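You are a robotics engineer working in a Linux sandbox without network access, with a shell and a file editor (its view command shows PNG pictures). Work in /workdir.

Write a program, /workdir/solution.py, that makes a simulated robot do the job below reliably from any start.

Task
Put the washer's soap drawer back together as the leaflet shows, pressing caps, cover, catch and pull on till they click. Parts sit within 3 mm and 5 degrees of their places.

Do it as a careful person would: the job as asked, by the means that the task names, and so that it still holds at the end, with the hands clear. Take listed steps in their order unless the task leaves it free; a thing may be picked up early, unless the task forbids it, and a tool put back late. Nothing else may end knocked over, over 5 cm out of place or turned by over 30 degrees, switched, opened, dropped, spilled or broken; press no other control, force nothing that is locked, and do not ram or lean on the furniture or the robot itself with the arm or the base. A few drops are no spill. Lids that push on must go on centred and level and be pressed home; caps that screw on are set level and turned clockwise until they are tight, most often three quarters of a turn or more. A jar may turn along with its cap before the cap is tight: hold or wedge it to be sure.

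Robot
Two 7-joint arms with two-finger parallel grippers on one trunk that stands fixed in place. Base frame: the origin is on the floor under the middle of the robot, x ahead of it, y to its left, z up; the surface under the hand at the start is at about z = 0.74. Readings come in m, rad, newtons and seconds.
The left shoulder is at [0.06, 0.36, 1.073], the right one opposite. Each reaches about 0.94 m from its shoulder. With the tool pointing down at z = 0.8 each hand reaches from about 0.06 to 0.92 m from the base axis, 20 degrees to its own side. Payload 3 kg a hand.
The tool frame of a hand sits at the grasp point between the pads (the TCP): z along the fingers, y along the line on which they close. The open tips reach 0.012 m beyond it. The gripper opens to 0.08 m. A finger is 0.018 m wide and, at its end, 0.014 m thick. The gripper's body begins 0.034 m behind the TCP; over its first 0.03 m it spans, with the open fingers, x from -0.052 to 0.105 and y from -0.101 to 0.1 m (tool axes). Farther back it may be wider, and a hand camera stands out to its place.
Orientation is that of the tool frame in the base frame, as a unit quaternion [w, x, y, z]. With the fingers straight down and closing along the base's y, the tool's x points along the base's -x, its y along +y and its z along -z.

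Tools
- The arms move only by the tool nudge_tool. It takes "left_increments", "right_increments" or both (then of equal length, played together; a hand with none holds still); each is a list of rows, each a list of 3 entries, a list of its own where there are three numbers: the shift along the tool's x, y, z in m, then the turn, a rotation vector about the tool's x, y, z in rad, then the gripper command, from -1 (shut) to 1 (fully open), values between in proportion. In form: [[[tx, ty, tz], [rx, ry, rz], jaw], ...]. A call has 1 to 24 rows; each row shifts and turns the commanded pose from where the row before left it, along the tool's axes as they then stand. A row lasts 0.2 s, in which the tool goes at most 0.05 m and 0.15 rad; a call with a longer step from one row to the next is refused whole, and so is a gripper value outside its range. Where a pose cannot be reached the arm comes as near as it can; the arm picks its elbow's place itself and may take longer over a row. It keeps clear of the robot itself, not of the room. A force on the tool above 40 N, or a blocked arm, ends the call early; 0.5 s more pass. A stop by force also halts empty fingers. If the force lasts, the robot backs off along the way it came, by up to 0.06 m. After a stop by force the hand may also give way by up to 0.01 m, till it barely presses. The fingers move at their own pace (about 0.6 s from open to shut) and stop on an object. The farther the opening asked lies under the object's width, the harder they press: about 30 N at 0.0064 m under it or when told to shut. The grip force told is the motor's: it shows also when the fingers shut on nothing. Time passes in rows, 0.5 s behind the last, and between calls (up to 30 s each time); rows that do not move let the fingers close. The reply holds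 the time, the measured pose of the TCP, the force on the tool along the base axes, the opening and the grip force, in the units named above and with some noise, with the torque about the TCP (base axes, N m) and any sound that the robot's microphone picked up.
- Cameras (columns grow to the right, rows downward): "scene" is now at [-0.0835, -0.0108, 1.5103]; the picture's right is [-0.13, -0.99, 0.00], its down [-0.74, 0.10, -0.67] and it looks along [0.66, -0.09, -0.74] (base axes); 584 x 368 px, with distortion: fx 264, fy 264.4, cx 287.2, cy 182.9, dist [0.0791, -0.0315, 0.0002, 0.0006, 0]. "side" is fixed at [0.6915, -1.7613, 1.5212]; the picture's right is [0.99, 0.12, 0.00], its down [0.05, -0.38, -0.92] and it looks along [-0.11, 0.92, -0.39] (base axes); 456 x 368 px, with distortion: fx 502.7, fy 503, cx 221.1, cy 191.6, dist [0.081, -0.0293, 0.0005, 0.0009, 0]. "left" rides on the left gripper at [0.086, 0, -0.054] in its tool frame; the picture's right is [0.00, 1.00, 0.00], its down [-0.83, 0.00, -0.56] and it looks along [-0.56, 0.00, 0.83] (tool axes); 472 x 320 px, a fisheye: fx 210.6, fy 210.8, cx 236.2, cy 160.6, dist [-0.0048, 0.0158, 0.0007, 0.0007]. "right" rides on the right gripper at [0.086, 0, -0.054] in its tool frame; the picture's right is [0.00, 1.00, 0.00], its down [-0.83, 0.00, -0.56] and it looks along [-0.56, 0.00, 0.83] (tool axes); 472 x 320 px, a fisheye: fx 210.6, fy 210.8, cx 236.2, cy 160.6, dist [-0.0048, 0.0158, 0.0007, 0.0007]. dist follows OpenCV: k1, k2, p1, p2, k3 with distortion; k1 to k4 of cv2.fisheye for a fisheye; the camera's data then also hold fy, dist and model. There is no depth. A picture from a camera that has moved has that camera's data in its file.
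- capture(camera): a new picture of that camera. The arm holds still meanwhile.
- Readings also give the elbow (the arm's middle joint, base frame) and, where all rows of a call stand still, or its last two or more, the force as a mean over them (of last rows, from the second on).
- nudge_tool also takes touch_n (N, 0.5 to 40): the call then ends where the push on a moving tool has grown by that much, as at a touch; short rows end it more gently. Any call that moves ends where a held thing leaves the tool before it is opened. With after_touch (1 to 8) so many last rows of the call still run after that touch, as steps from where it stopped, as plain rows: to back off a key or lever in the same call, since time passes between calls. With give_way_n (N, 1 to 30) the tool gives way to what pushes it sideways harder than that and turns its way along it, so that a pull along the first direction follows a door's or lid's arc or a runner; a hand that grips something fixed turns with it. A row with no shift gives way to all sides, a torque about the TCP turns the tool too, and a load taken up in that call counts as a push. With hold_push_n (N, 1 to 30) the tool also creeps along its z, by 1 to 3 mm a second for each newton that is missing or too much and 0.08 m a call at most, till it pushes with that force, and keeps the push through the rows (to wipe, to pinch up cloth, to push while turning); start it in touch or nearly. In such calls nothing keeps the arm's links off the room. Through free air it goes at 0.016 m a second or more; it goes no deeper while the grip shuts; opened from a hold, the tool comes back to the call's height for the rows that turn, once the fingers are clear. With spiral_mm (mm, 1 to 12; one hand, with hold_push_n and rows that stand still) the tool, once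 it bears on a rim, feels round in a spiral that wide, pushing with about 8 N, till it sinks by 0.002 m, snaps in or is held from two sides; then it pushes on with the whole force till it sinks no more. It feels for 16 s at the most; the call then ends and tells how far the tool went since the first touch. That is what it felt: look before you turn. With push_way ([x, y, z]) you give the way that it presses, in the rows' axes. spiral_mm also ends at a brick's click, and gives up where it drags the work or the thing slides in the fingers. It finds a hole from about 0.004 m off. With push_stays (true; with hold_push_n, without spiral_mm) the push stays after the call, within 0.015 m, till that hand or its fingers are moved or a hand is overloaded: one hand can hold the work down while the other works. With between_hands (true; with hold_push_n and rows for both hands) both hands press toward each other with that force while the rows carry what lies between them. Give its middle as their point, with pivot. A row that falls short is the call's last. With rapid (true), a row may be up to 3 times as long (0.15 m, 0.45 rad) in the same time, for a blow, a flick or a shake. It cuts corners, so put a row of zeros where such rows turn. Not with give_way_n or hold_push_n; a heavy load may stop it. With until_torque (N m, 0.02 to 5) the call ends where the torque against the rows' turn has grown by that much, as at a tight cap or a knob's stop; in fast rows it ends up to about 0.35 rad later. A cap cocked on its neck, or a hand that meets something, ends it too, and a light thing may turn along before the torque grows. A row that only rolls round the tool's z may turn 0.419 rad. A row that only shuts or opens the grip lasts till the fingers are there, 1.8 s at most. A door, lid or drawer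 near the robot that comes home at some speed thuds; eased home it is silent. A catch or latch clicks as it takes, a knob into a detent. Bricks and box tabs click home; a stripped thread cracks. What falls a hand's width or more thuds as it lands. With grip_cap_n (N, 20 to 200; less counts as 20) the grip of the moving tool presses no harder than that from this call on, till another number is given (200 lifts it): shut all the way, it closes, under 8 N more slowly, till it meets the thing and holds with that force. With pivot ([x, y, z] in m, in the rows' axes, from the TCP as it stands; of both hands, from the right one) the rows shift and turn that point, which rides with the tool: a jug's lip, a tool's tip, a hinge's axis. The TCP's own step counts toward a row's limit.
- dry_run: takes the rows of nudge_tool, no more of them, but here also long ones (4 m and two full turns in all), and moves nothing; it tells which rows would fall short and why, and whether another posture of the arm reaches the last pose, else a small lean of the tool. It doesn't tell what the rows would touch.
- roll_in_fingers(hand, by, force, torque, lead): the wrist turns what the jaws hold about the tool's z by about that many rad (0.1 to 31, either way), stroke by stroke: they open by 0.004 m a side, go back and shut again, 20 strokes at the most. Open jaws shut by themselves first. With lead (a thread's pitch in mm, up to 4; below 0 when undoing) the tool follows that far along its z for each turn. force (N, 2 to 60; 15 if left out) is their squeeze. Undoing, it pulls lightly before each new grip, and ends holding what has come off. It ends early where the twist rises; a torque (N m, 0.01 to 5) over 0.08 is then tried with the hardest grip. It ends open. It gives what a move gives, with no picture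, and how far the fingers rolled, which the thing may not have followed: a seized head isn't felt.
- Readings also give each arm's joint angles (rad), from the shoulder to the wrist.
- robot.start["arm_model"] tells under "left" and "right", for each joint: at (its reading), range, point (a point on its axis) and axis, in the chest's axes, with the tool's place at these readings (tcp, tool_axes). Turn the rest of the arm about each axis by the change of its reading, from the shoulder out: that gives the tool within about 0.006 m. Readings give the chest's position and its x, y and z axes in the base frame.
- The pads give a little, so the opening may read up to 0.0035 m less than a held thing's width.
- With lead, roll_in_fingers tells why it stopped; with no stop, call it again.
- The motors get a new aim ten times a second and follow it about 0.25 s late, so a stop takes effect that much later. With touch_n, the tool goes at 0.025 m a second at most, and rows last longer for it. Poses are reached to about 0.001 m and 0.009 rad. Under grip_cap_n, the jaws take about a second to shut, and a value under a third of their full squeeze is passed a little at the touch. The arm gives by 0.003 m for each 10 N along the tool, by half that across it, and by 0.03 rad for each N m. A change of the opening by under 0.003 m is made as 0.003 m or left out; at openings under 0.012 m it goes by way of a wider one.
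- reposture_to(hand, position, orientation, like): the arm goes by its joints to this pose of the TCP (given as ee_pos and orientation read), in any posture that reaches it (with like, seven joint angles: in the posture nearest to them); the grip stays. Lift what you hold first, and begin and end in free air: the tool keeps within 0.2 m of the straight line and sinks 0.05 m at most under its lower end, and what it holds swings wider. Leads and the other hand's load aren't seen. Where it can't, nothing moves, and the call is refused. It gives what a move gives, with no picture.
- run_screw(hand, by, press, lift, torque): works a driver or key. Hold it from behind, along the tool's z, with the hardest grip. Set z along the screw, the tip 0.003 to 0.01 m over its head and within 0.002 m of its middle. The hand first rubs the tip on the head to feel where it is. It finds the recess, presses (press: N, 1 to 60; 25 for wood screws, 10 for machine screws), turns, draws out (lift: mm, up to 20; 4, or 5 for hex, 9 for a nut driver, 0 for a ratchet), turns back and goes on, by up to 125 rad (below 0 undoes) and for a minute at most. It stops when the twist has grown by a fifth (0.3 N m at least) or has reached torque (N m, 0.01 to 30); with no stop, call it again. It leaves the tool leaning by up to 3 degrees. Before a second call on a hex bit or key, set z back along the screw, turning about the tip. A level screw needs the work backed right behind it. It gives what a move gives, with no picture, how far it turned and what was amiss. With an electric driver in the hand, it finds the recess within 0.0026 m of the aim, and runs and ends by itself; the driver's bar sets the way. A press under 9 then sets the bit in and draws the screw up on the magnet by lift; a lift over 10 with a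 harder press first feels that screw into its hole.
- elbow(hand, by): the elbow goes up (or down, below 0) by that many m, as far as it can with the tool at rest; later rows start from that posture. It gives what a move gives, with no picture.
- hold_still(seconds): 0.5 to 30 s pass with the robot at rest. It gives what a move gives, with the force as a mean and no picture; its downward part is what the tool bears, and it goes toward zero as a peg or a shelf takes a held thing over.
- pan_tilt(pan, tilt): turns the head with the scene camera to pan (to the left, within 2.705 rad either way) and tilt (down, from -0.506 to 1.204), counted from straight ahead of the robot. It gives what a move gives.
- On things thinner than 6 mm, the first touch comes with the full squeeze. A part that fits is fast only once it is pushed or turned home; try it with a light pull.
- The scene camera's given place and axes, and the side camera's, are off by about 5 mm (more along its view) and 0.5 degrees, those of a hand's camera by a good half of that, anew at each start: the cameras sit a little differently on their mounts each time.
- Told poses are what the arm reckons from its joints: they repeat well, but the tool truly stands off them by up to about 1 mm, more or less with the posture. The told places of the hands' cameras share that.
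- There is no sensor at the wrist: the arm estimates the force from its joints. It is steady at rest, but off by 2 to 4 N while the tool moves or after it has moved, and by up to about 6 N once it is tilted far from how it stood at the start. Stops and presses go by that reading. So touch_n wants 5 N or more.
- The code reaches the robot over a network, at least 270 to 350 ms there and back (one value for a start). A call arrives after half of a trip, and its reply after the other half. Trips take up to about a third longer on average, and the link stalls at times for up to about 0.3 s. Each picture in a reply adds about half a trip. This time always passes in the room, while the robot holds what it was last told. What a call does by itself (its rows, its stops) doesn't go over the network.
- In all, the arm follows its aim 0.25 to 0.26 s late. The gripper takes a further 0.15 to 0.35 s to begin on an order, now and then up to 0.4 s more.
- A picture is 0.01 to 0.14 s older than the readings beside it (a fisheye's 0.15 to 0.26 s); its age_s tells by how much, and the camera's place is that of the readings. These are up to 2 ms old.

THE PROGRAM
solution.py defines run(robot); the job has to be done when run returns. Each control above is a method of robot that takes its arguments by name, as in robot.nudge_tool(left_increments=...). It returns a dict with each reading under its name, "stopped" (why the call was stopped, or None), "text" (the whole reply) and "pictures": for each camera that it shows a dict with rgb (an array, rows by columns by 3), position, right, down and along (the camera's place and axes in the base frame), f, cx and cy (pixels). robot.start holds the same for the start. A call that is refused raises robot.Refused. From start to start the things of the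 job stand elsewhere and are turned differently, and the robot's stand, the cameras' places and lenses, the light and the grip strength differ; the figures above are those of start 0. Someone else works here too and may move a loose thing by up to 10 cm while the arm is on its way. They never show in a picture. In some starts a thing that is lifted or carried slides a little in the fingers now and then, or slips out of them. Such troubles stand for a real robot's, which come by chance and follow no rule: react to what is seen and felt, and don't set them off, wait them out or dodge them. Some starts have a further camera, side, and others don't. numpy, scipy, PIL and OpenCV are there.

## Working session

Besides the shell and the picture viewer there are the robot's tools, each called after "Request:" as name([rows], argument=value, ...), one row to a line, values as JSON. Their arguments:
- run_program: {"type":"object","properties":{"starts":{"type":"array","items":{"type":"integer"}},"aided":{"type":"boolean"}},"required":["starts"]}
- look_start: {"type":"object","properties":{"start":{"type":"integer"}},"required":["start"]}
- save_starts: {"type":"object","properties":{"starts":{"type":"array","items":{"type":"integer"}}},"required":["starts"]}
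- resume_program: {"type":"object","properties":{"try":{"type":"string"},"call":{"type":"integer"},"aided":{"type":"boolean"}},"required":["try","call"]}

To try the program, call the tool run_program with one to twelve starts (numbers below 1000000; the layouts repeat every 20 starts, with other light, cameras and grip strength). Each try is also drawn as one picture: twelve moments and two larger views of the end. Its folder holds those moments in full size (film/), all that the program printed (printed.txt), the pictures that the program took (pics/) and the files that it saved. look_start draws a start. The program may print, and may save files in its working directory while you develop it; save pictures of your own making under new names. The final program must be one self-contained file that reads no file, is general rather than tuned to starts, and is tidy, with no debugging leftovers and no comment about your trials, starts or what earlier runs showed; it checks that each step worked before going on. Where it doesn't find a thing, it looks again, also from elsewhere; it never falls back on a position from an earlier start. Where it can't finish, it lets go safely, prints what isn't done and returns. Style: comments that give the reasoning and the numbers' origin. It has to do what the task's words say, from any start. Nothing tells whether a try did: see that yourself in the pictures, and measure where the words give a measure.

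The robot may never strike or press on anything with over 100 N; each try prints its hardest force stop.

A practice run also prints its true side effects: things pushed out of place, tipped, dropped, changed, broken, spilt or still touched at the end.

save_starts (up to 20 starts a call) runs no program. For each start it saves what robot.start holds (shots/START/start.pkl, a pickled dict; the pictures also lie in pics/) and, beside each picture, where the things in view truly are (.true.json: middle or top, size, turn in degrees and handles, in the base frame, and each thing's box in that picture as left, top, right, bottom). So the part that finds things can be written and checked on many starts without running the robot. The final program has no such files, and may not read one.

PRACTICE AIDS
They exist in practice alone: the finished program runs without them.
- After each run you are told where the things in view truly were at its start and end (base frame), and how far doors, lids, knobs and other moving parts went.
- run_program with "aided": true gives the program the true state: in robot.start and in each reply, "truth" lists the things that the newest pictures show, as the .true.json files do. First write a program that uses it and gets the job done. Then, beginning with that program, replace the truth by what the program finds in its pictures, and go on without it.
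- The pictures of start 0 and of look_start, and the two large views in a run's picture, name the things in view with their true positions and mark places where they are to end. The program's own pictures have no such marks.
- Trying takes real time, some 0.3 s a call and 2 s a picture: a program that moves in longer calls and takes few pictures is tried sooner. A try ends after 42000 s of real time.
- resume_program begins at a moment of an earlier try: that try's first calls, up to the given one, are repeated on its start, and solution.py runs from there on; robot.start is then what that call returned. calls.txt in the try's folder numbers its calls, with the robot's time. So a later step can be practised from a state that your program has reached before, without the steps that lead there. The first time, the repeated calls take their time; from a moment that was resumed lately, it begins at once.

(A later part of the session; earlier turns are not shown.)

```bash
cd /workdir && cat src/f_move.py src/g_find.py
```

```text
# ----------------------------------------------------------------------------
# Moving the hands through what is known of the room.
# ----------------------------------------------------------------------------

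ROW = 0.2                   # seconds
FAR = 30 * MM               # more room between the arms than this is not told apart
EASE = 0.06                 # rad that a planned posture keeps from the joints' ends
CRUISE = 85 * MM            # over the tallest part (71 mm), wherever it may have been moved to

# A part in a hand: the grip that was planned, and the tool's pose in the part's frame as last seen.
Load = namedtuple("Load", "name grip grasp")


class Trouble(Exception):
    """Something did not go as planned: look round and take the step up again."""


class Slip(Trouble):
    """A part has fallen. It is sought where it fell before the whole table is."""


def other(hand):
    return HANDS[hand == "left"]


@lru_cache(3)
def relief_of(things, table):
    return Relief([(shape_of(name), np.reshape(T, (4, 4))) for name, T in things], table)


class Hands:
    """Both arms, what they hold, and the things that they have to keep clear of."""

    def __init__(self, robot):
        self.robot, self.state = robot, robot.start
        chest = pose(self.state["chest position"], np.array(self.state["chest axes"]).T)
        self.arms = {hand: Arm(self.state["arm_model"][hand], chest) for hand in HANDS}
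        self.asked = dict.fromkeys(HANDS, WIDEST)
        self.held = dict.fromkeys(HANDS)
        self.things = {}                # poses of what stands in the room
        self.table = 0.74               # as the task tells it, until the body has been measured
        self.mounts = {hand: np.eye(4) for hand in HANDS}
        self.clicks = 0

    def tool(self, hand):
        w, *xyz = self.state[hand + "_orientation"]
        return pose(self.state[hand + "_ee_pos"], Rotation.from_quat([*xyz, w]).as_matrix())

    def joints(self, hand):
        return np.array(self.state[hand + "_joint angles"])

    def opening(self, hand):
        return self.state[hand + "_opening"]

    def picture(self, hand):
        shot = self.robot.capture(camera=hand)["pictures"][hand]
        picture = Picture(shot, hand, self.mounts)
        picture.hands = [(CHIN, picture.tool), (fingers(self.opening(hand)), picture.tool),
                         *self.solids(other(hand), self.tool(other(hand)))[:2]]
        picture.loads = {load.name: self.tool(side) @ inv(load.grasp) for side, load in self.held.items() if load}
        return picture

    def home(self, hand):
        """High up beside the arm's own shoulder, out of the other arm's way."""
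        return shift(0.42, 1.6 * self.arms[hand].shoulder[1], self.table + 0.28) @ DOWN

    # -- room ----------------------------------------------------------------

    def relief(self, **changed):
        """The relief of the things, with some of them elsewhere or (None) gone."""
        things = {**self.things, **changed}
        return relief_of(tuple((name, tuple(T.flat)) for name, T in things.items() if T is not None), self.table)

    def solids(self, hand, T):
        """The shapes and poses of a hand with what it holds, for one pose of the tool or many."""
        load = self.held[hand]
        return [(PALM, T), (fingers(self.opening(hand)), T)] + (
            [(shape_of(load.name), T @ inv(load.grasp))] if load else [])

    def height(self, hand, T):
        return min(shape.lowest(B) for shape, B in self.solids(hand, T)) - self.table

    def clearance(self, hand, poses, margin):
        relief = self.relief()
        return np.min([relief.clearance(shape, B, margin) for shape, B in self.solids(hand, np.array(poses))], 0)

    def link_room(self, hand, postures):
        """The gap between the arm's links and the table or the leaflet at each posture."""
        balls = self.arms[hand].balls(postures)
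        gaps = balls[..., 2] - self.table
        if "leaflet" in self.things:
            own = apply(inv(self.things["leaflet"]), balls.reshape(-1, 3))
            gaps = np.minimum(gaps, SHAPES["leaflet"].distance(own).reshape(gaps.shape))
        return gaps.min(1) - LINK

    def stance(self, hand, q=None, T=None):
        """The balls of an arm and the solids of its hand, as they stand or at another posture."""
        if q is None:
            q, T = self.joints(hand), self.tool(hand)
        return self.arms[hand].balls(q)[0], self.solids(hand, T)

    @staticmethod
    def arm_room(one, two):
        """The least gap between two arms, given by their stances."""
        gaps = [np.linalg.norm(one[0][:, None] - two[0], axis=2).min() - 2 * LINK]
        for (_, solids), (balls, _) in ((one, two), (two, one)):
            gaps += [shape.distance(apply(inv(T), balls)).min() - LINK for shape, T in solids]
        return min(gaps + [gap(a, A, b, B, FAR) for a, A in one[1] for b, B in two[1]])

    # -- moves ---------------------------------------------------------------

    def rows(self, hand, steps):
        jaw = float(np.clip(2 * self.asked[hand] / WIDEST - 1, -1, 1))
        return [[[float(v) for v in step[:3]], [float(v) for v in step[3:]], jaw] for step in steps]

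    def play(self, hand, steps, **guard):
        """Sends steps as rows; True if the robot stopped before their end."""
        rows = self.rows(hand, steps)
        for first in range(0, len(rows), 24):
            self.state = self.robot.nudge_tool(**{hand + "_increments": rows[first:first + 24]}, **guard)
            self.clicks += "snap" in str(self.state.get("heard"))
            lost = "left the tool" in str(self.state["stopped"])
            for side, load in self.held.items():
                if load and (self.opening(side) < 0.4 * load.grip.width or (lost and side == hand)):
                    T = self.tool(side) @ inv(load.grasp)
                    fall = self.relief().clearance(shape_of(load.name), T[None], 0)[0]
                    self.held[side], self.things[load.name] = None, raised(T, -max(fall, 0))
                    raise Slip("the part slipped out of the fingers")
            if self.state["stopped"]:
                return True
        return False

    def steps(self, poses, speed):
        """Even steps through the poses; the turn's pace goes with the speed (m/s)."""
        spin = min(0.14, 5 * speed * ROW)
        spans = [apart(A, B) for A, B in zip(poses, poses[1:])]
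        marks = np.cumsum([0] + [max(far / (speed * ROW), angle / spin, 1e-6) for far, angle in spans])
        at = np.interp(np.linspace(0, marks[-1], int(marks[-1]) + 2), marks, np.arange(len(poses)))
        legs = np.minimum(at.astype(int), len(poses) - 2)
        path = [between(poses[leg], poses[leg + 1], a - leg) for leg, a in zip(legs, at)]
        return [step_between(A, B) for A, B in zip(path, path[1:])]

    def line(self, hand, goal, speed=0.06):
        if self.play(hand, self.steps([self.tool(hand), goal], speed)):
            raise Trouble("the hand was stopped")

    def feel(self, hand, goal, touch=6, speed=0.025):
        """Goes straight toward a pose; True if the hand met something (touch, in N) on the way."""
        return self.play(hand, self.steps([self.tool(hand), goal], speed), touch_n=touch)

    def sink(self, hand, goal, entry, beyond=0.0, touch=6, speed=0.025):
        """Goes down through a pose till it is beyond it or meets something; gives the height left.

        Friction in the joints leaves the hand up to 1 mm off after a change of direction. So it is
        aimed anew at the upright line through the goal, down to the height entry.
        """
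        for height in (*np.linspace(self.tool(hand)[2, 3] - goal[2, 3], entry, 3)[1:], -beyond):
            if self.feel(hand, raised(goal, height), touch, speed):
                break
        return self.tool(hand)[2, 3] - goal[2, 3]

    def lift(self, hand, by):
        self.line(hand, raised(self.tool(hand), by))

    def jaws(self, hand, opening):
        self.asked[hand] = min(opening, WIDEST)
        self.play(hand, [np.zeros(6)])

    def rise(self, hand):
        """Takes the hand straight up into free air; there an empty one opens, to clear the view."""
        lacking = CRUISE - self.height(hand, self.tool(hand))
        if lacking > 10 * MM:
            self.lift(hand, lacking)
        if not self.held[hand] and self.asked[hand] < WIDEST:
            self.jaws(hand, WIDEST)

    def ways(self, hand, goal):
        """Paths to a pose as (postures, poses, their middle part), the plainest first.

        A path goes straight up, across and straight down. Across, it follows even turns of the
        joints, which keeps them in range.
        """
        arm, start, home = self.arms[hand], self.tool(hand), self.home(hand)
        q_goal, _ = arm.solve(goal)
        for by_home in (False, True):
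            for level in (CRUISE, 0.14, 0.22, 0.32):
                up, down = ([raised(T, z) for z in np.linspace(0, max(0, level - self.height(hand, T)), 8)]
                            for T in (start, goal))
                q_up, _ = arm.solve(up, self.joints(hand))
                q_down, room = arm.solve(down[::-1], q_goal[0])
                if room.min() >= 0:
                    stops = [q_up[-1], *(arm.solve(home)[0] if by_home else []), q_down[0]]
                    q = np.vstack([np.linspace(a, b, 3 + int(np.abs(b - a).max() / 0.04))[1:]
                                   for a, b in zip(stops, stops[1:])])
                    across = list(arm.frames(q)[0])
                    yield np.vstack([q_up, q, q_down]), up + across + down[::-1], across

    def allowed(self, hand, poses):
        """The robot keeps its arms apart by margins of its own, so it is asked about each path."""
        some = [poses[i] for i in np.linspace(0, len(poses) - 1, 21).astype(int)]
        rows = self.rows(hand, [step_between(A, B) for A, B in zip(some, some[1:])])
        return "would meet" not in self.robot.dry_run(**{hand + "_increments": rows})["text"]

    def clear_way(self, hand, goal):
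        """The first path that keeps 12 mm from the things and 25 mm from the other arm.

        Where one of its ends is tighter than that, the path may be as tight.
        """
        others = self.stance(other(hand))
        for postures, poses, across in self.ways(hand, goal):
            links = self.link_room(hand, postures)
            if self.clearance(hand, across, 12).min() < 10 * MM or links.min() < min(links[0], links[-1], 0.015) - MM:
                continue
            ends = [self.arm_room(self.stance(hand, postures[i], poses[i]), others) for i in (0, -1)]
            if ends[1] > 0 and all(self.arm_room(self.stance(hand, q, T), others) > min(*ends, 25 * MM) - 2 * MM
                                   for q, T in zip(postures, poses)) and self.allowed(hand, poses):
                return poses
        return None

    def follow(self, hand, poses):
        if poses is None:
            raise Trouble("no clear way")
        if self.play(hand, self.steps(poses, 0.15 if self.held[hand] else 0.2)):
            raise Trouble("the hand was stopped on its way")
        if apart(self.tool(hand), poses[-1])[0] > 5 * MM:
            self.line(hand, poses[-1])
            if apart(self.tool(hand), poses[-1])[0] > 5 * MM:
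                raise Trouble("the hand fell short of its goal")

    def park(self, hand):
        if apart(self.tool(hand), self.home(hand))[0] > 0.02:
            self.follow(hand, self.clear_way(hand, self.home(hand)))

    def travel(self, hand, goal):
        """Goes to a pose through free air, after the other hand has made way."""
        self.park(other(hand))
        self.follow(hand, self.clear_way(hand, goal))


# ----------------------------------------------------------------------------
# Searching pictures for a part.
#
# The pictures are laid onto a level plane at the height of the part's top. There the edges of
# that top fall on one another, and all others drift apart. A rectangle of the top's size is tried
# at every place and turn, and the best few are handed on to be fitted and judged.
# ----------------------------------------------------------------------------

def plan_view(pictures, tone, grid, blur):
    """On a grid of points: how much of a part's colour the pictures show, and which way it grows."""
    total, weights = 0, 0
    for picture in pictures:
        pixels = picture.project(grid).astype(np.float32)
        colours = picture.sample(pixels, blur)
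        light = np.maximum(colours @ BRIGHT, 0) + 10
        value = colours @ TONES[tone] / light / 2 if tone in TONES else np.log(light)
        slope = np.stack(np.gradient(value))
        layers = np.array([np.clip(value, 0, 1) * (tone in TONES), *slope / (np.hypot(*slope) + 0.05)])
        sight = picture.camera[:3, 3] - grid
        weight = cv2.remap(picture.open, pixels, None, cv2.INTER_LINEAR) * np.maximum(sight[..., 2], 0)
        weight /= np.linalg.norm(sight, axis=-1) ** 3          # as many pixels as it spends on the spot
        total, weights = total + weight * layers, weights + weight
    return total / (weights + 2)


def top_of(shape, rest):
    """The uppermost face of a part's block as it rests: its middle, and its half sides as vectors."""
    lo, hi = shape.block
    sides = rest[:3, :3] * (hi - lo) / 2
    up = np.argmax(np.abs(rest[2, :3]))
    return apply(rest, (lo + hi) / 2) + sides[:, up] * np.sign(sides[2, up]), np.delete(sides, up, 1).T[:, :2]


def rectangle_scores(layers, halves, yaw):
    """How well a rectangle (half sides in cells), turned by yaw, fits a plan view at each cell.

    The sides count by the root of their evidence, so that four faint ones beat one strong line.
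    """
    span = int(np.hypot(*layers.shape[1:]))
    M = cv2.getRotationMatrix2D((layers.shape[2] / 2, layers.shape[1] / 2), -yaw / DEG, 1)
    M[:, 2] += (span - np.array(layers.shape[:0:-1])) / 2
    layers = np.tensordot(turn(x=-yaw)[:3, :3].astype(np.float32), layers, 1)
    colour, *slopes = (cv2.warpAffine(layer, M, (span, span)) for layer in layers)
    cells = np.rint(halves).astype(int)
    score = cv2.blur(colour, tuple(2 * cells[::-1] - 1))
    for axis, slope in enumerate(slopes):
        length = 2 * cells[1 - axis] + 1
        mean = cv2.blur(slope, (length, 1) if axis == 0 else (1, length))
        for side in (1, -1):
            share = 0.5 * np.sqrt(cells[1 - axis]) / np.sqrt(cells).sum()
            score += share * np.sqrt(np.maximum(side * np.roll(mean, side * cells[axis], axis), 0))
    return cv2.warpAffine(score, M, layers.shape[:0:-1], flags=cv2.WARP_INVERSE_MAP | cv2.INTER_LINEAR)


def proposals(name, rest, pictures, area, relief, count):
    """The poses in which a resting part's top best fits the pictures, within an area (two corners)."""
    shape = shape_of(name)
    middle, sides = top_of(shape, rest)
    halves = np.linalg.norm(sides, axis=1)
    grain = np.clip(halves.min() / 6, 1.7 * MM, 4 * MM)
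    halves = np.maximum(halves / grain, 1)
    reach = int(np.hypot(*halves)) + 2
    (x0, y0), (x1, y1) = np.array(area) + np.array([[-reach], [reach]]) * grain
    grid = np.moveaxis(np.mgrid[x0:x1:grain, y0:y1:grain, :1], 0, -1)[:, :, 0] + [0, 0, middle[2]]
    # What other things already account for is no evidence.
    layers = np.hstack([plan_view(pictures, shape.tone, strip, grain / (3 * MM)) * (relief.above(strip, 3) > 0.5 * MM)
                        for strip in np.array_split(grid, 1 + grid.size // 200000)]).astype(np.float32)
    best, yaws = np.zeros((2, *grid.shape[:2]))
    for yaw in np.linspace(0, np.pi, 8 + int(1.5 * reach), endpoint=False):
        score = rectangle_scores(layers, halves, yaw)
        yaws[score > best] = yaw - heading_of(sides[0])
        best = np.maximum(best, score)
    peaks = np.argwhere((best == ndimage.maximum_filter(best, 7 + int(halves.min()))) & (best > 0))
    peaks = peaks[np.all((peaks >= reach) & (peaks < np.array(best.shape) - reach), 1)]
    alike = abs(rest[2, 2]) > 0.99 and len(twins(name)) > 1
    return [shift(*grid[i, j, :2]) @ turn(z=yaws[i, j] + half) @ shift(*-middle[:2]) @ rest
            for i, j in sorted(peaks, key=lambda peak: -best[tuple(peak)])[:count]
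            for half in ((0,) if alike else (0, np.pi))]


def socket_evidence(name, T, pictures, around):
    """Above 0 where the pictures show dark sockets in the underside of a part at T.

    It is below 0 where they show that face plain, and 0 where they do not show it.
    """
    places, solid = SOCKETS.get(kind(name), ((), 0))
    circle = apply_each(twins("cap"), np.array([[MM, 0, 0]]))[:, 0]
    total, weights = 0, 0
    for y in places:
        points = apply(T @ shift(y=y * MM), np.vstack([circle, solid * circle]))
        for picture in pictures:
            sight = picture.camera[:3, 3] - points[0]
            facing = -unit(sight) @ T[:3, 2]
            if facing > 0.25 and picture.shows(points, around + picture.hands).all():
                hole, face = np.split(picture.sample(picture.project(points)).max(1), 2)
                weight = (facing / np.linalg.norm(sight)) ** 2
                total += weight * np.clip(0.75 - hole.mean() / (np.median(face) + 1), -0.25, 0.25)
                weights += weight
    return total / (weights + 2)


# ----------------------------------------------------------------------------
# A part that has fallen may lean on anything. Poses are drawn at random, and those whose edges
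# best meet edges that nothing else accounts for are bred from.
# ----------------------------------------------------------------------------

SLANTS = 12                 # edges are sorted into so many directions


def stray_edges(picture, tone, things):
    """For each direction, a map of the unexplained edges that may belong to a part of this tone."""
    image = picture.blurred(0.8)
    light = np.maximum(image @ BRIGHT, 0) + 15
    if tone in TONES:
        colour = image @ TONES[tone] / light
        channels, fitting = (np.log(light), colour), colour > 0.2
    else:
        channels, fitting = (np.log(light),), np.ptp(image, axis=2) / light < 0.25
    fitting = cv2.dilate(fitting.astype(np.uint8), np.ones((5, 5))) * picture.open
    maps = np.zeros((SLANTS, *light.shape), np.float32)
    for channel in channels:
        slope = np.stack(np.gradient(channel)[::-1], -1)
        steepness = np.linalg.norm(slope, axis=-1)
        rows, columns = np.nonzero(fitting * (steepness > 0.015))
        normals = unit(slope[rows, columns])
        ahead, behind = (ndimage.map_coordinates(steepness, (rows + s * normals[:, 1], columns + s * normals[:, 0]),
                                                 order=1) for s in (1, -1))
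        crest = steepness[rows, columns] >= np.maximum(ahead, behind)
        crest[crest] = ~picture.claimed(marks(np.c_[columns, rows][crest], normals[crest]), things)
        slants = np.rint(heading_of(normals.T) / np.pi * SLANTS).astype(int) % SLANTS
        np.maximum.at(maps, (slants[crest], rows[crest], columns[crest]),
                      np.minimum(steepness[rows, columns][crest] / 0.05, 1))
    return maps


def meeting_edges(shape, poses, views, count):
    """How well about so many edge points of a shape meet the views' edges, at each of many poses."""
    some = slice(None, None, max(1, len(shape.points) // count))
    points, tangents, face1, face2 = (a[some] for a in (shape.points, shape.tangents, shape.face1, shape.face2))
    scores = np.zeros(len(poses))
    for picture, depths, maps in views:
        to_camera = inv(picture.camera) @ poses
        eyes = -np.einsum("nji,nj->ni", to_camera[:, :3, :3], to_camera[:, :3, 3])
        front1, front2 = (eyes @ face.T > np.sum(face * points, 1) for face in (face1, face2))
        seen = (front1 != front2) | (front1 & (np.sum(face1 * face2, 1) < 0.5))
        at, ahead = (apply_each(to_camera, p)[seen] for p in (points, points + MM * tangents))
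        pixels = picture.pixels(at)
        slants = np.rint((heading_of((picture.pixels(ahead) - pixels).T) / np.pi + 0.5) * SLANTS).astype(int) % SLANTS
        columns, rows = np.clip(np.rint(pixels), 0, picture.size - 1).astype(int).T
        gains = (maps[slants, rows, columns] - 0.3) * (np.linalg.norm(at, axis=1) < depths[rows, columns] + 4 * MM)
        scores += np.bincount(np.nonzero(seen)[0], gains, len(poses))
    return scores


def fallen_poses(name, pictures, things, relief, around, reach):
    """The most likely poses of a part that lies anyhow, within reach of a point."""
    shape, chance = shape_of(name), np.random.default_rng(0)
    edges = [(p, p.depths(solids_of(things) + p.hands), stray_edges(p, shape.tone, things)) for p in pictures]
    extent = (shape.hi - shape.lo) / 2
    levers = np.sqrt(np.sum(extent ** 2) - extent ** 2)
    poses = np.tile(np.eye(4), (60000, 1, 1))
    poses[:, :3, :3] = Rotation.random(len(poses), random_state=0).as_matrix()
    poses[:, :2, 3] = around[:2] + chance.normal(0, reach / 2, (len(poses), 2))
    poses = poses @ shift(*-shape.middle)
    # It lies somewhere between the table and the top of what is under it.
    low, high = relief.table - shape.lowest(poses), -relief.clearance(shape, poses, 4)
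    poses[:, 2, 3] += low + (high - low) * chance.random(len(poses))
    for spread, kept, count in ((10, 1500, 50), (7, 600, 70), (4, 200, 120), (2, 60, 200)):
        views = []
        for picture, depths, maps in edges:
            wide = ndimage.maximum_filter(maps, (3, spread + 1, spread + 1), mode="wrap")
            views.append((picture, depths, ndimage.uniform_filter(wide, (1, spread + 1, spread + 1))))
        scores = np.concatenate([meeting_edges(shape, batch, views, count)
                                 for batch in np.array_split(poses, 1 + len(poses) // 1500)])
        best = np.argsort(-scores)[:kept]
        poses, scores = poses[best], scores[best]
        for _ in range(25):
            steps = chance.normal(0, 1, (kept, 6)) * spread * MM * 2 ** chance.uniform(-2, 1, (kept, 1))
            moves = np.tile(np.eye(4), (kept, 1, 1))
            moves[:, :3, :3], moves[:, :3, 3] = Rotation.from_rotvec(steps[:, 3:] / levers).as_matrix(), steps[:, :3] / 2
            tries = poses @ shift(*shape.middle) @ moves @ shift(*-shape.middle)
            tries[:, 2, 3] += np.maximum(relief.table - shape.lowest(tries), 0)
            gains = meeting_edges(shape, tries, views, count)
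            poses[gains > scores], scores = tries[gains > scores], np.maximum(gains, scores)
    poses, distinct = poses[np.argsort(-scores)], []
    for T in poses:
        if all(KDTree(apply(B, shape.corners)).query(apply(T, shape.corners))[0].mean() > 3 * MM for B in distinct):
            distinct.append(T)
    return distinct[:6]
```

```bash
cd /workdir && cat src/h_plan.py; cat w/dlog.py w/dtrace.py w/ddrop.py w/rp2.py w/sum.py
```

```text
# ----------------------------------------------------------------------------
# Choosing grasps, and how a part gets from where it lies to its seat.
# ----------------------------------------------------------------------------

# Where the pads' middle may go (mm), along which axis they close, how thick the part is there, and
# what speaks against it. The costly ones are for parts that have fallen or lie hemmed in.
PINCHES = {
    "divider": [((x, 0, 38), 1, 3.6, abs(x) / 60) for x in (0, 55, -55, 95, -95)]
    + [((x, 0, 23), 2, 46, 2 + abs(x) / 60) for x in (0, 55, -55, 90, -90)],
    "green": [((0, 0, 43), 0, 3.6, 0), ((0, 0, 14), 1, 56, 2), ((0, 0, 25), 2, 51, 3)],
    "gate": [((0, 0, 52), 0, 3.6, 0), ((0, 0, 14), 1, 56, 2), ((0, 0, 30), 2, 60, 3)],
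    "insert": [((20.1, 0, 28.5), 0, 3.2, 0)] + [((x, 0, z), 1, 56, 3) for x in (0, 45, -45) for z in (10, 32)]
    + [((x, y, 21), 2, 42, 3) for x in (0, 45, -45) for y in (20, -20)],
    "cap": [((0, 0, 20), 1, 18, 0), ((0, 0, 8), 1, 18, 1), ((0, 0, 13.5), 2, 27, 1)],
    "cover": [((0, 0, 20.5), 1, 7, 0)] + [((x, 0, 9), 1, 55, 3) for x in (0, 45, -45)],
    "catch": [((0, 0, 19), 1, 20, 0), ((0, 0, 19), 0, 30, 0.5), ((0, 0, 11), 1, 20, 1), ((0, 0, 11), 0, 30, 1),
              ((0, 0, 11), 2, 22, 1)],
    "panel": [((0, y, 64), 0, 20, abs(y) / 25) for y in (0, 50, -50)]
    + [((0, y, 35.5), 2, 71, 3) for y in (64, -64)] + [((19, y, 11), 2, 21, 3) for y in (0,)],
    "pull": [((0, y, 23.5), 0, 17, abs(y) / 20) for y in (0, 38, -38)]
    + [((0, y, 10), axis, width, 2) for y in (0, 38, -38) for axis, width in ((0, 17), (2, 20))],
}

# No finger fits between the pull and the panel's face. So the pull is held by its top 5 mm and let
# go where the fingertips reach the panel's top, this far over its seat; the face guides it down.
PULL_DROP = 36.5 * MM

# A grip: which hand, which of the part's grasps, and how wide the part is there. To take the part,
# the hand comes with an opening to the approach pose in the frame start (the part's, or a twin's).
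# Where that is askew to the grasp, the closing pads turn the part square.
Grip = namedtuple("Grip", "cost hand index grasp width start approach opening askew")

# A carry ends with the part at its seat ("seat"), on the table ("table") or in the air ("pass"),
# where the other hand takes it over.
Carry = namedtuple("Carry", "name grip goal end taker", defaults=[None])


@lru_cache(None)
def grasps(part):
    """All grasps of a part: the tool's poses in its frame, their widths and costs."""
    shape, rows = SHAPES[part], []
    pad = np.mgrid[-8.5:9, 0:1, -4.5:12].reshape(3, -1).T * MM          # a point for each square mm
    for point, axis, width, cost in PINCHES[part]:
        for y in (np.eye(3)[axis], -np.eye(3)[axis]):
            z = np.eye(3)[0] if axis == 2 else -np.eye(3)[2]
            for pitch in range(-180, 180, 15 if cost > 1 else 5):
                for back in (0, 4, 8):
                    T = pose(np.array(point) * MM, np.c_[np.cross(y, z), y, z]) @ turn(y=pitch * DEG)
                    T = T @ shift(z=-PAD - back * MM)
                    touching = min(np.sum(shape.distance(apply(T @ shift(y=side * (width / 2 - 0.7) * MM), pad)) < 0)
                                   for side in (-1, 1))
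                    if (touching >= 30 and shape.nearest(apply(T, fingers((width + 6) * MM).skin), FAR) > 1 * MM
                            and PALM.nearest(apply(inv(T), shape.skin), FAR) > 4 * MM):
                        rows.append((T, width * MM, cost + 0.1 * back + 20 / touching))
    return [np.array(column) for column in zip(*rows)]


def askew_to(tools, yaw, roll):
    """Tool poses turned about their pads: round the upright, and so that one finger dips."""
    pads = tools[..., :3, 3] + PAD * tools[..., :3, 2]
    axes = unit(np.cross(tools[..., :3, 1], (0, 0, 1)))
    R = turn(z=yaw)[:3, :3] @ Rotation.from_rotvec(roll * axes).as_matrix()
    turned = tools.copy()
    turned[:, :3, :3] = R @ tools[:, :3, :3]
    turned[:, :3, 3] = pads - PAD * turned[:, :3, 2]
    return turned


def squared(grip, grasp):
    """A grasp as the closed pads make it: they centre the part between them and square it up."""
    return nudged(grip.grasp, step_between(grip.grasp, grasp) * [1, 0, 1, 0, 1, 0])


class Planner:
    """Finds the next carry for one part."""

    def __init__(self, hands, name):
        self.hands, self.name, self.shape = hands, name, shape_of(name)
        self.grasps, self.widths, self.costs = grasps(kind(name))
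        self.finals = None

    def efforts(self, hand, tools, wanted):
        """How awkward the wanted ones of these poses are; infinite for the rest and out of reach."""
        efforts = np.full(len(tools), np.inf)
        if wanted.any():
            q, room = self.hands.arms[hand].solve(tools[wanted])
            lean = np.arccos(np.clip(-tools[wanted, 2, 2], -1, 1))
            efforts[wanted] = np.where((room > EASE) & (self.hands.link_room(hand, q) > 0.01),
                                       3 * lean + 4 * np.maximum(0.4 - room, 0), np.inf)
        return efforts

    def openings(self, relief, tools, widths, plays=(12, 8, 5, 3)):
        """The widest openings (play in mm a side) with which the hand comes down freely, or 0."""
        openings = np.zeros(len(tools))
        left = tools[:, 2, 2] < -0.4
        left[left] = PALM.lowest(tools[left]) > self.hands.table + 4 * MM
        left[left] = relief.clearance(PALM, tools[left], 5) > 4 * MM
        for play in plays:
            for width in np.unique(widths[left]):
                opening, some = np.clip(width + 2 * play * MM, NARROWEST, WIDEST), left & (widths == width)
                some[some] = relief.clearance(fingers(opening), tools[some], 1) > 0.8 * MM
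                openings[some], left[some] = opening, False
        return openings

    def grips(self, T, askew=False):
        """The ways to take the part where it lies, the easiest first."""
        starts, count = T @ twins(self.name), len(self.grasps)
        square = (starts[:, None] @ self.grasps).reshape(-1, 4, 4)
        index = np.flatnonzero(square[:, 2, 2] < -0.4)
        square, best = square[index], {}
        relief, around = (self.hands.relief(**{self.name: there}) for there in (T, None))
        for yaw, roll in [(y, r) for y in range(-60, 61, 20) for r in (0, 12, -12, 24, -24)] if askew else [(0, 0)]:
            tools, widths = askew_to(square, yaw * DEG, roll * DEG), self.widths[index % count]
            openings = self.openings(relief, tools, widths, (30, 20, 12, 8, 5) if askew else (12, 8, 5, 3))
            if askew:       # the part needs room to turn into
                free = np.flatnonzero(openings)
                turned = askew_to(square[free], yaw * DEG, 0) @ np.linalg.inv(self.grasps[index[free] % count])
                openings[free] *= around.clearance(self.shape, turned, 3) > -7 * MM
            for hand in HANDS:
                costs = (self.efforts(hand, tools, openings > 0) + self.costs[index % count]
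                         + 0.03 * abs(yaw) + 0.05 * abs(roll) + 0.3 * (openings < widths + 12 * MM))
                for i in np.flatnonzero(np.isfinite(costs)):
                    start, k = starts[index[i] // count], index[i] % count
                    if (hand, k) not in best or costs[i] < best[hand, k].cost:
                        best[hand, k] = Grip(costs[i], hand, k, self.grasps[k], widths[i], start,
                                             inv(start) @ tools[i], openings[i], askew)
        return sorted(best.values(), key=lambda grip: grip.cost)

    def at_seat(self):
        """For each hand and grasp, the effort of holding the part at its seat and the pose for it."""
        if self.finals is None:
            seat = raised(seat_of(self.hands.things, self.name), PULL_DROP * (self.name == "pull"))
            ends = (seat @ twins(self.name))[::2 if kind(self.name) == "cap" else 1]
            tools = (ends[:, None] @ self.grasps).reshape(-1, 4, 4)
            relief = self.hands.relief(**{self.name: seat})
            free = self.openings(relief, tools, np.tile(self.widths, len(ends)), (3,)) > 0
            efforts = {hand: self.efforts(hand, tools, free).reshape(len(ends), -1) for hand in HANDS}
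            self.finals = {hand: (table.min(0), ends[table.argmin(0)]) for hand, table in efforts.items()}
        return self.finals

    def direct(self, grips):
        finals = self.at_seat()
        costs = [np.inf if grip.askew else grip.cost + finals[grip.hand][0][grip.index] for grip in grips]
        if not np.isfinite(costs).any():
            return None
        grip = grips[np.argmin(costs)]
        return Carry(self.name, grip, "seat", finals[grip.hand][1][grip.index])

    def spots(self):
        """Two free places on the table near the robot, where both hands reach."""
        hands = self.hands
        grid = np.array([(x, y, hands.table + 0.004) for x in np.arange(0.38, 0.69, 0.02)
                         for y in np.arange(-0.4, 0.41, 0.02)])
        free = np.min([shape_of(name).distance(apply(inv(T), grid))
                       for name, T in hands.things.items() if name != self.name], 0) - self.shape.size / 2
        merit = np.minimum(free, 0.12) - 0.2 * np.hypot(grid[:, 0] - 0.48, 0.7 * grid[:, 1])
        for _ in range(2):
            spot = grid[np.argmax(merit)]
            merit[np.linalg.norm(grid - spot, axis=1) < 0.15] = -np.inf
            yield shift(*spot[:2], hands.table)

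    def relays(self, grips, rest):
        """Carries that lay the part on a free spot in this way, with the pose it comes to rest in.

        To be turned over it may be set down up to 15 degrees aslant; it rights itself from that.
        """
        relief, tilts = self.hands.relief(**{self.name: None}), (0, 5, -5, 10, -10, 15, -15)
        if grips[0].start[2, :3] @ rest[2, :3] > 0.95:
            grips, tilts = grips[:100], (0,)
        held, widths, costs, hands = (np.array([getattr(grip, field) for grip in grips])
                                      for field in ("grasp", "width", "cost", "hand"))
        for spot in self.spots():
            found = []
            for yaw in range(0, 360, 30):
                T = spot @ turn(z=yaw * DEG) @ rest
                if relief.clearance(self.shape, T[None], 10)[0] < -1 * MM:
                    continue
                tools = np.vstack([T @ held @ turn(y=tilt * DEG) for tilt in tilts])
                ends = tools @ np.tile(np.linalg.inv(held), (len(tilts), 1, 1))
                tools[:, 2, 3] += self.hands.table - self.shape.lowest(ends)
                free = self.openings(relief, tools, np.tile(widths, len(tilts)), (4,)) > 0
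                total = np.min([self.efforts(hand, tools, free & np.tile(hands == hand, len(tilts)))
                                for hand in HANDS], 0) + (costs + 0.1 * np.abs(tilts)[:, None]).ravel()
                i = np.argmin(total)
                if np.isfinite(total[i]):
                    grip = grips[i % len(grips)]
                    found.append((total[i], yaw, Carry(self.name, grip, "table", tools[i] @ inv(grip.grasp)), T))
            yield from ((carry, T) for _, _, carry, T in islice(sorted(found), 0, 9, 3))

    def passes(self, grips):
        """A carry after which the other hand takes the part with a grasp that serves at its seat."""
        hands, pairs = self.hands, []
        for grip in grips[:60]:
            efforts = self.at_seat()[other(grip.hand)][0] + self.costs
            pairs += [(grip.cost + efforts[k], grip, k) for k in np.flatnonzero(np.isfinite(efforts))]
        middle = shift(0.52, 0, hands.table + 0.22)
        meetings = np.array([middle @ pose(rotation=R) @ shift(*-self.shape.middle)
                             for R in Rotation.random(1500, random_state=0).as_matrix()])
        for _, grip, k in sorted(pairs, key=lambda pair: pair[0])[:3000]:
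            taker = Grip(0, other(grip.hand), k, self.grasps[k], self.widths[k], np.eye(4), self.grasps[k],
                         self.widths[k] + 20 * MM, False)
            solids = [[(PALM, g.grasp), (fingers(g.width + 20 * MM), g.grasp)] for g in (grip, taker)]
            if any(gap(a, A, b, B, FAR) < 20 * MM for a, A in solids[0] for b, B in solids[1]):
                continue
            tools = [meetings @ g.grasp for g in (grip, taker)]
            total = np.where(np.maximum(tools[0][:, 2, 2], tools[1][:, 2, 2]) < -0.1, 0, np.inf)
            for g, poses in zip((grip, taker), tools):
                for back in (0, 0.1):
                    total += self.efforts(g.hand, poses @ shift(z=-back), np.isfinite(total)) ** 2
            for i in np.argsort(total)[:np.isfinite(total).sum()]:
                arms = [hands.arms[g.hand].balls(hands.arms[g.hand].solve(poses[i])[0])[0]
                        for g, poses in zip((grip, taker), tools)]
                if hands.arm_room(*((balls, [(PALM, poses[i])]) for balls, poses in zip(arms, tools))) > 19 * MM:
                    return Carry(self.name, grip, "pass", meetings[i], taker)
        return None

    def route(self, grips, relays):
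        """The first carry of a way to the seat with up to so many stops on the table."""
        carry = grips and self.direct(grips)
        if carry or not grips:
            return carry
        usable = [rest for rest in rests(kind(self.name)) if relays > 1 or (relays and rest[2, 2] > 0.99)]
        for rest in sorted(usable, key=lambda rest: -rest[2, :3] @ (grips[0].start[2, :3] + (0, 0, 1.5))):
            for carry, T in self.relays(grips, rest):
                if self.route(self.grips(T), relays - 1):
                    return carry
        return self.passes(grips) if relays and self.shape.size > 0.06 else None

    def toward_seat(self, grips):
        if any(np.isfinite(efforts).any() for efforts, _ in self.at_seat().values()):
            return self.route(grips, 1) or self.route(grips, 2)
        return None

    def aside(self, grips):
        """A carry that merely puts the part out of the way: if possible as it stood, else as it hangs."""
        if not grips:
            return None
        usual = sorted(rests(kind(self.name)), key=lambda rest: -rest[2, :3] @ grips[0].start[2, :3])
        hanging = standing(self.shape, DOWN @ inv(grips[0].grasp))
        return next((carry for rest in usual + [hanging] for carry, _ in self.relays(grips, rest)), None)


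def next_carry(hands, name, loose):
    """The next carry for a part, or for a loose neighbour that keeps the hands from it or its seat."""
    things = hands.things

    def plan():
        planner = Planner(hands, name)
        return (planner.toward_seat(planner.grips(things[name]))
                or planner.toward_seat(planner.grips(things[name], askew=True)))

    carry = plan()
    if carry:
        return carry
    gaps = {n: min(gap(shape_of(name), T, shape_of(n), things[n], 0.15) for T in (things[name], seat_of(things, name)))
            for n in loose if n != name}
    neighbours = {n: things.pop(n) for n in sorted(gaps, key=gaps.get) if gaps[n] < 0.15}
    helps = neighbours and plan()
    things.update(neighbours)
    for neighbour in neighbours if helps else ():
        planner = Planner(hands, neighbour)
        carry = planner.aside(planner.grips(things[neighbour]))
        if carry:
            return carry
    raise Trouble("no grasp within reach")
import pickle, time, traceback
np.set_printoptions(precision=2,suppress=True,linewidth=200)
S6=np.array([1e3,1e3,1e3,57.3,57.3,57.3])
NAMES={'white dispenser body':'body','long grey divider':'divider','short green divider':'green','orange liquid gate':'gate','light blue softener insert':'insert','white front panel':'panel','purple siphon cap':'cap','light blue softener cover':'cover','red release catch':'catch','silver drawer pull':'pull','wooden drying rack':'rack','leaflet':'leaflet'}
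def true_pose(t):
    n=NAMES[t['name']]; R=turn(z=t['yaw']*DEG)
    if n=='cap' and t['tilt']>45: R=R@turn(y=-np.pi/2)
    return shift(*t['centre'])@R@shift(*-SHAPES[n].middle)@shift(z=-0.008*(n=='rack'))
_out=open('out.txt','w')
def say(*a): print(*a,file=_out,flush=True)
class Spy:
    """passes calls on and logs them"""
    def __init__(s,r): s.r=r; s.start=r.start; s.Refused=r.Refused; s.file=open('log.pkl','wb'); pickle.dump(r.start,s.file); s.n=0; s.tag=''; s.truth=list(r.start.get('truth',[])); s.last=r.start
    def __getattr__(s,name):
        f=getattr(s.r,name)
        def call(**kw):
            try: out=f(**kw)
            except s.Refused as e: say(f'  [{s.n}] REFUSED',name,str(e)[:200]); raise
            s.n+=1
            e={'n':s.n,'call':name,'kw':kw,'tag':s.tag,'out':out}
            if name=='capture':
                e['opening']=s.last.get(kw['camera']+'_opening'); s.truth=out.get('truth',[])
            elif 'time' in out and 'left_opening' in out: s.last=out
            pickle.dump(e,s.file)
            if out.get('heard'): say(f'  [{s.n}] heard',out['heard'])
            if out.get('stopped') and 'as much as was asked' not in out['stopped']: say(f'  [{s.n}] STOP',out['stopped'][:200])
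            if name=='dry_run':
                if 'short' in out['text']: say(f'  [{s.n}] dry',out['text'][:150])
            elif 'short' in out['text']: say(f'  [{s.n}] SHORT',[l for l in out['text'].split('\n') if 'short' in l])
            return out
        return call
T0=time.time(); _infs=[0]; _fits=[]; _J=[None]
def _wrap(cls,name,after=None,before=None):
    f=getattr(cls,name)
    def g(self,*a,**k):
        if before: before(self,*a,**k)
        r=f(self,*a,**k)
        if after: after(self,r,*a,**k)
        return r
    setattr(cls,name,g)
def _n(): return _J[0].robot.n
def _truth(name,T):
    """error against the newest truth, where there is one"""
    Us=[true_pose(t) for t in _J[0].robot.truth if NAMES.get(t['name'])==kind(name)]
    if not Us: return ''
    m=shape_of(name).middle; d=min((apply(T,m)-apply(U,m) for U in Us),key=np.linalg.norm)
    return f'err {np.round(d*1e3,1)}'
def _after_fit(self,r,guesses,pictures,**how):
    import sys
    who=sys._getframe(2).f_code.co_name
    if who=='in_fingers': _infs[0]=max(_infs[0],guesses[0].support)
    if who in('judge','in_fingers') or (who=='relate' and len(guesses)==1): return
    for g in guesses:
        say(f'  [{_n()}] {who} fit',g.name,'moved',np.round(step_between(g.prior,g.T)*S6,1),'sup',g.found/(g.sought+1e-9),g.sought.astype(int),_truth(g.name,g.T))
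    _keep([(g.name,g.T) for g in guesses],pictures)
def _keep(items,pictures):
    h=_J[0].hands
    _fits.append(dict(n=_n(),items=items,pics=[(p.n,p.hand,p.camera.copy()) for p in pictures],things=dict(h.things),mounts=dict(h.mounts),table=h.table))
_wrap(Eyes,'fit',_after_fit)
_snaps={}
def _after_pic(self,r,hand):
    r.n=self.robot.n; h,e=self,_J[0].eyes
    _snaps[r.n]=dict(things=dict(h.things),held={k:v and (v.name,tuple(v.grip),v.grasp) for k,v in h.held.items()},asked=dict(h.asked),table=h.table,mounts=dict(h.mounts),fitted=dict(e.fitted),facing=e.facing)
_wrap(Hands,'picture',_after_pic)
_best={}
def _after_judge(self,r,name,T,pictures,spread=None,wary=True): _best.setdefault(name,[]).append(r)
_wrap(Eyes,'judge',_after_judge)
def _merits(name):
    L=[s for s in _best.pop(name,[]) if s.T is not None]; T=_J[0].things.get(name)
    if T is None: return 'LOST %.2f'%max([s.merit for s in L]+[0])
    near=lambda s:apart(s.T@shift(*shape_of(name).middle),T@shift(*shape_of(name).middle))[0]<0.005 and s.T[:3,2]@T[:3,2]>0.95 and (len(twins(name))>1 or s.T[:3,0]@T[:3,0]>0.9)
    return '%.2f/%.2f'%(max([s.merit for s in L if near(s)]+[0]),max([s.merit for s in L if not near(s)]+[0]))
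def _after_rec(self,r,names,pictures):
    say(f'[{_n()}] survey',' '.join(f'{n}:{_merits(n)}' for n in names))
_wrap(Eyes,'recognise',_after_rec)
def _before_near(self,name,pictures,enough=0): self._pics=pictures; self._was=self.things[name]
_wrap(Eyes,'nearby',before=_before_near)
_wrap(Eyes,'inspect',before=lambda self,name,placed:_best.pop(name,None))
_wrap(Eyes,'recheck',before=lambda self,name,T,pictures,wary=True:setattr(self,'_pics',pictures))
_wrap(Eyes,'locate_body',before=lambda self,p:_best.pop('body',None))
def _after_fallen(self,r,name,pictures): say(f'  [{_n()}] HUNT {name} {r.merit:.2f}',r.T is not None and f'up {r.T[2,:3]} z {(middle_of(name,r.T)[2]-self.hands.table)*1e3:.0f} '+_truth(name,r.T),f't={time.time()-T0:.0f}')
_wrap(Eyes,'fallen',_after_fallen)
_accept=Eyes.accept
def _acc(self,name,s):
    pictures=self._pics; was=self.things[name]
    _keep([(name,s.T if s.T is not None else was)],pictures)
    _accept(self,name,s); T=s.T
    say(f'  [{_n()}] locate {name} {_merits(name)} moved {np.linalg.norm(middle_of(name,T)-middle_of(name,was))*1e3:.1f} up {T[2,:3]}',_truth(name,T))
    if name in SEATS and SEATS[name].base in self.things:
        o=off_seat(self.things,name)
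        if o.near: say(f'  [{_n()}] at seat up {o.up*1e3:.1f} {o.angle/DEG:.1f}° clicked {_J[0].home} presses {_J[0].presses}')
Eyes.accept=_acc
def _after_inf(self,r,hand,pictures,slack=None):
    l=self.hands.held[hand]; T=self.hands.tool(hand)@inv(l.grasp); _keep([(l.name,T)],pictures)
    say(f'  [{_n()}] in fingers {_infs[0]:.2f} off nominal',np.round(step_between(l.grasp,l.grip.grasp)*S6,1),_truth(l.name,T))
_wrap(Eyes,'in_fingers',_after_inf,lambda *a,**k:_infs.__setitem__(0,0))
def _after_cal(self,r): say('  mounts',*[np.round(step_between(np.eye(4),m)*S6,2) for m in self.hands.mounts.values()],'table %.4f'%self.hands.table)
_wrap(Eyes,'calibrate',_after_cal)
def _after_watch(self,r,hand,name,T,d):
    if not r: say('  NO OBSERVER')
_wrap(Eyes,'watch',_after_watch)
def _after_sink(self,r,hand,goal,entry,beyond=0,**k):
    say(f'  [{_n()}] sink left {r*1e3:.1f} xy',np.round((self.tool(hand)-goal)[:2,3]*1e3,1),'stop' if self.state['stopped'] else '')
_wrap(Hands,'sink',_after_sink)
def _after_close(self,r,hand,name,grip,grasp): say(f'  [{_n()}] close {r} {self.hands.opening(hand)*1e3:.1f} of {grip.width*1e3:.1f}')
_wrap(Job,'close_on',_after_close)
def _say_carry(self,c):
    lean=lambda T:round(np.arcsin(np.clip(T[2,0],-1,1))/DEG); g=c.grip
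    say(f'[{_n()}] CARRY {c.name} {g.hand} pitch {lean(g.start@g.approach)}>{lean(c.end@g.grasp)} {c.goal} askew {g.askew} width {g.width*1e3:.0f} open {g.opening*1e3:.0f} t={time.time()-T0:.0f}')
for _m in('insert','put_down','hand_over'): _wrap(Job,_m,before=_say_carry)
_wrap(Job,'press',before=lambda self,name:say(f'[{_n()}] PRESS {name}'))
_wrap(Job,'pick',before=lambda self,name,g:say(f'[{_n()}] pick {name}'))
_wrap(Job,'fit_part',lambda self,r,name:say(f'[{_n()}] {"DONE" if r else "FAILED"} {name} t={time.time()-T0:.0f}'))
def _trouble(self,msg):
    import sys
    f=sys._getframe(1); L=[]
    while f and len(L)<7:
        if f.f_code.co_name!='g': L.append(f.f_code.co_name)
        f=f.f_back
    say(f'[{_n()}] TROUBLE {msg} in','<'.join(L[:4])); Exception.__init__(self,msg)
Trouble.__init__=_trouble
_states=[]
def _before_adv(self,name):
    h,e=self.hands,self.eyes
    _states.append(dict(n=_n(),name=name,things=dict(h.things),held={k:v and (v.name,tuple(v.grip),v.grasp) for k,v in h.held.items()},asked=dict(h.asked),table=h.table,mounts=dict(h.mounts),fitted=dict(e.fitted),facing=e.facing,clicked=self.home,presses=self.presses))
_wrap(Job,'advance',before=_before_adv)
_init=Job.__init__
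def _job_init(self,robot):
    _init(self,robot); _J[0]=self
Job.__init__=_job_init
_run=run
def run(robot):
    spy=Spy(robot)
    try: _run(spy)
    except Exception: say(traceback.format_exc()); print('CRASH')
    say('end',spy.n,round(time.time()-T0))
    import resource; say('memory',resource.getrusage(0).ru_maxrss//1024)
    pickle.dump({'fits':_fits,'states':_states,'snaps':_snaps},spy.file); spy.file.close()
# practice only: lets go of each part once, somewhere on its way to the seat
_rng=[None]; _dropped={}
_follow=Hands.follow
def _drop_follow(self,hand,poses):
    import sys
    load=self.held[hand]
    if _rng[0] is None: _rng[0]=np.random.default_rng(int(abs(self.robot.start['left_ee_pos'][0])*1e4))
    who=sys._getframe(2).f_code.co_name
    if poses and load and who=='align' and load.name not in _dropped:
        _dropped[load.name]=True
        if _rng[0].random()<DROP_CHANCE:
            far=np.array([np.linalg.norm((T-poses[-1])[:2,3]) for T in poses])
            k=max(8,int(np.argmax(far<=_rng[0].uniform(*DROP_RANGE)+1e-4)))
            _follow(self,hand,poses[:k+1]); say(f'[{_n()}] DROP {load.name} {far[k]*1e3:.0f} mm from the seat')
            self.held[hand]=None; self.jaws(hand,load.grip.width+0.02); self.held[hand]=load; self.jaws(hand,0)
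    return _follow(self,hand,poses)
Hands.follow=_drop_follow
DROP_CHANCE=0.5; DROP_RANGE=(0.0,0.25)
_fit_part=Job.fit_part
def _go_on(self,name):
    ok=SEATS[name].base in ('body',*self.eyes.fitted) and _fit_part(self,name)
    if not ok:
        if any(self.hands.held.values()): self.finish()
        self.unsure=True
    return ok or name!='divider'
Job.fit_part=_go_on
ROUNDS=9
"""faithful replay of logged pictures"""
exec(open('/workdir/w/rp.py').read())
class Replay:
    def __init__(s,run):
        s.D,s.calls,s.fits=load(run); s.start=s.D['start']; s.states=s.D['log'][-1].get('states',[]); s.snaps=s.D['log'][-1].get('snaps',{})
        s.h=Hands(s); s.E=Eyes(s.h); s.last={}; st=s.start
        for n,e in s.calls.items():
            if e['call']!='capture' and 'left_opening' in e['out']: st=e['out']
            s.last[n]=st
    def capture(s,camera): return s.calls[s.at]['out']
    def dry_run(s,**k): return {'text':''}
    def goto(s,n):
        """the state that the program had when it took picture n"""
        p=s.snaps[n]; h=s.h; h.things.clear(); h.things.update(p['things']); h.mounts.update(p['mounts']); h.table=p['table']; h.asked=dict(p['asked'])
        h.held={k:v and Load(v[0],Grip(*v[1]),v[2]) for k,v in p['held'].items()}; s.E.fitted=dict(p['fitted']); s.E.facing=p['facing']; h.state=s.last[n]
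    def pic(s,n):
        s.at=n; s.h.state=s.last[n]; p=s.h.picture(s.calls[n]['kw']['camera']); p.n=n; return p
    def use(s,f):
        h=s.h; h.things.clear(); h.things.update(f['things']); h.mounts.update(f['mounts']); h.table=f['table']
        st=[t for t in s.states if t['n']<f['n']]
        if st: s.E.fitted=dict(st[-1]['fitted']); s.E.facing=st[-1]['facing']
        return [s.pic(n) for n,_,_ in f['pics']]
    def err(s,n,name,T):
        Us=[t['centre'] for t in s.calls[n]['out'].get('truth',[]) if NAMES.get(t['name'])==kind(name)]
        if not Us: return None
        return min((apply(T,shape_of(name).middle)-U for U in Us),key=np.linalg.norm)*1e3
"""python3 w/sum.py NNN: short account of each try"""
import glob,sys,re
for d in sorted(glob.glob(f'/workdir/runs/{sys.argv[1]}_start*'),key=lambda d:int(d.split('start')[1])):
    out=[]
    for l in open(d+'/out.txt'):
        n=re.search(r'\[(\d+)\]',l); n=n and n.group(1)
        if 'CARRY' in l: w=l.split(); out.append(f'{w[2]}{"~" if w[8]=="True" else ""}:{w[6]}@{n}' if w[6]!='seat' else f'{w[2]}@{n}')
        elif 'TROUBLE' in l: out.append(f'\n   !!{n} '+l.split('TROUBLE ')[1].strip().replace('<advance','').replace('<fit_part','').replace('<run','')+';')
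        elif 'DROP' in l: out.append(f'\n   DROP@{n} '+' '.join(l.split()[2:4]))
        elif 'HUNT' in l: out.append(f'hunt@{n}:'+l.split()[3])
        elif 'PRESS' in l: out.append('press')
        elif 'heard' in l: out.append('*'+l.split('heard')[1].strip())
        elif 'sink left' in l and out and 'stop' in l: out.append(l.split()[3].split('.')[0])
        elif 'DONE' in l: out.append('|')
        elif ' dry ' in l: out.append('dry:'+('meet' if 'meet' in l else l.split('(')[1].split(':')[1][:22]))
        elif 'NO OBS' in l or l.startswith('memory') or 'REFUSED' in l or 'SHORT' in l or 'FAILED' in l or 'Error' in l or l.startswith('end'): out.append(l.strip()[:110])
        elif 'LOST' in l: out.append('LOST:'+','.join(re.findall(r'(\w+):LOST',l)))
    print(d.split('start')[1],' '.join(out)[:int(sys.argv[2]) if len(sys.argv)>2 else 1200])
```

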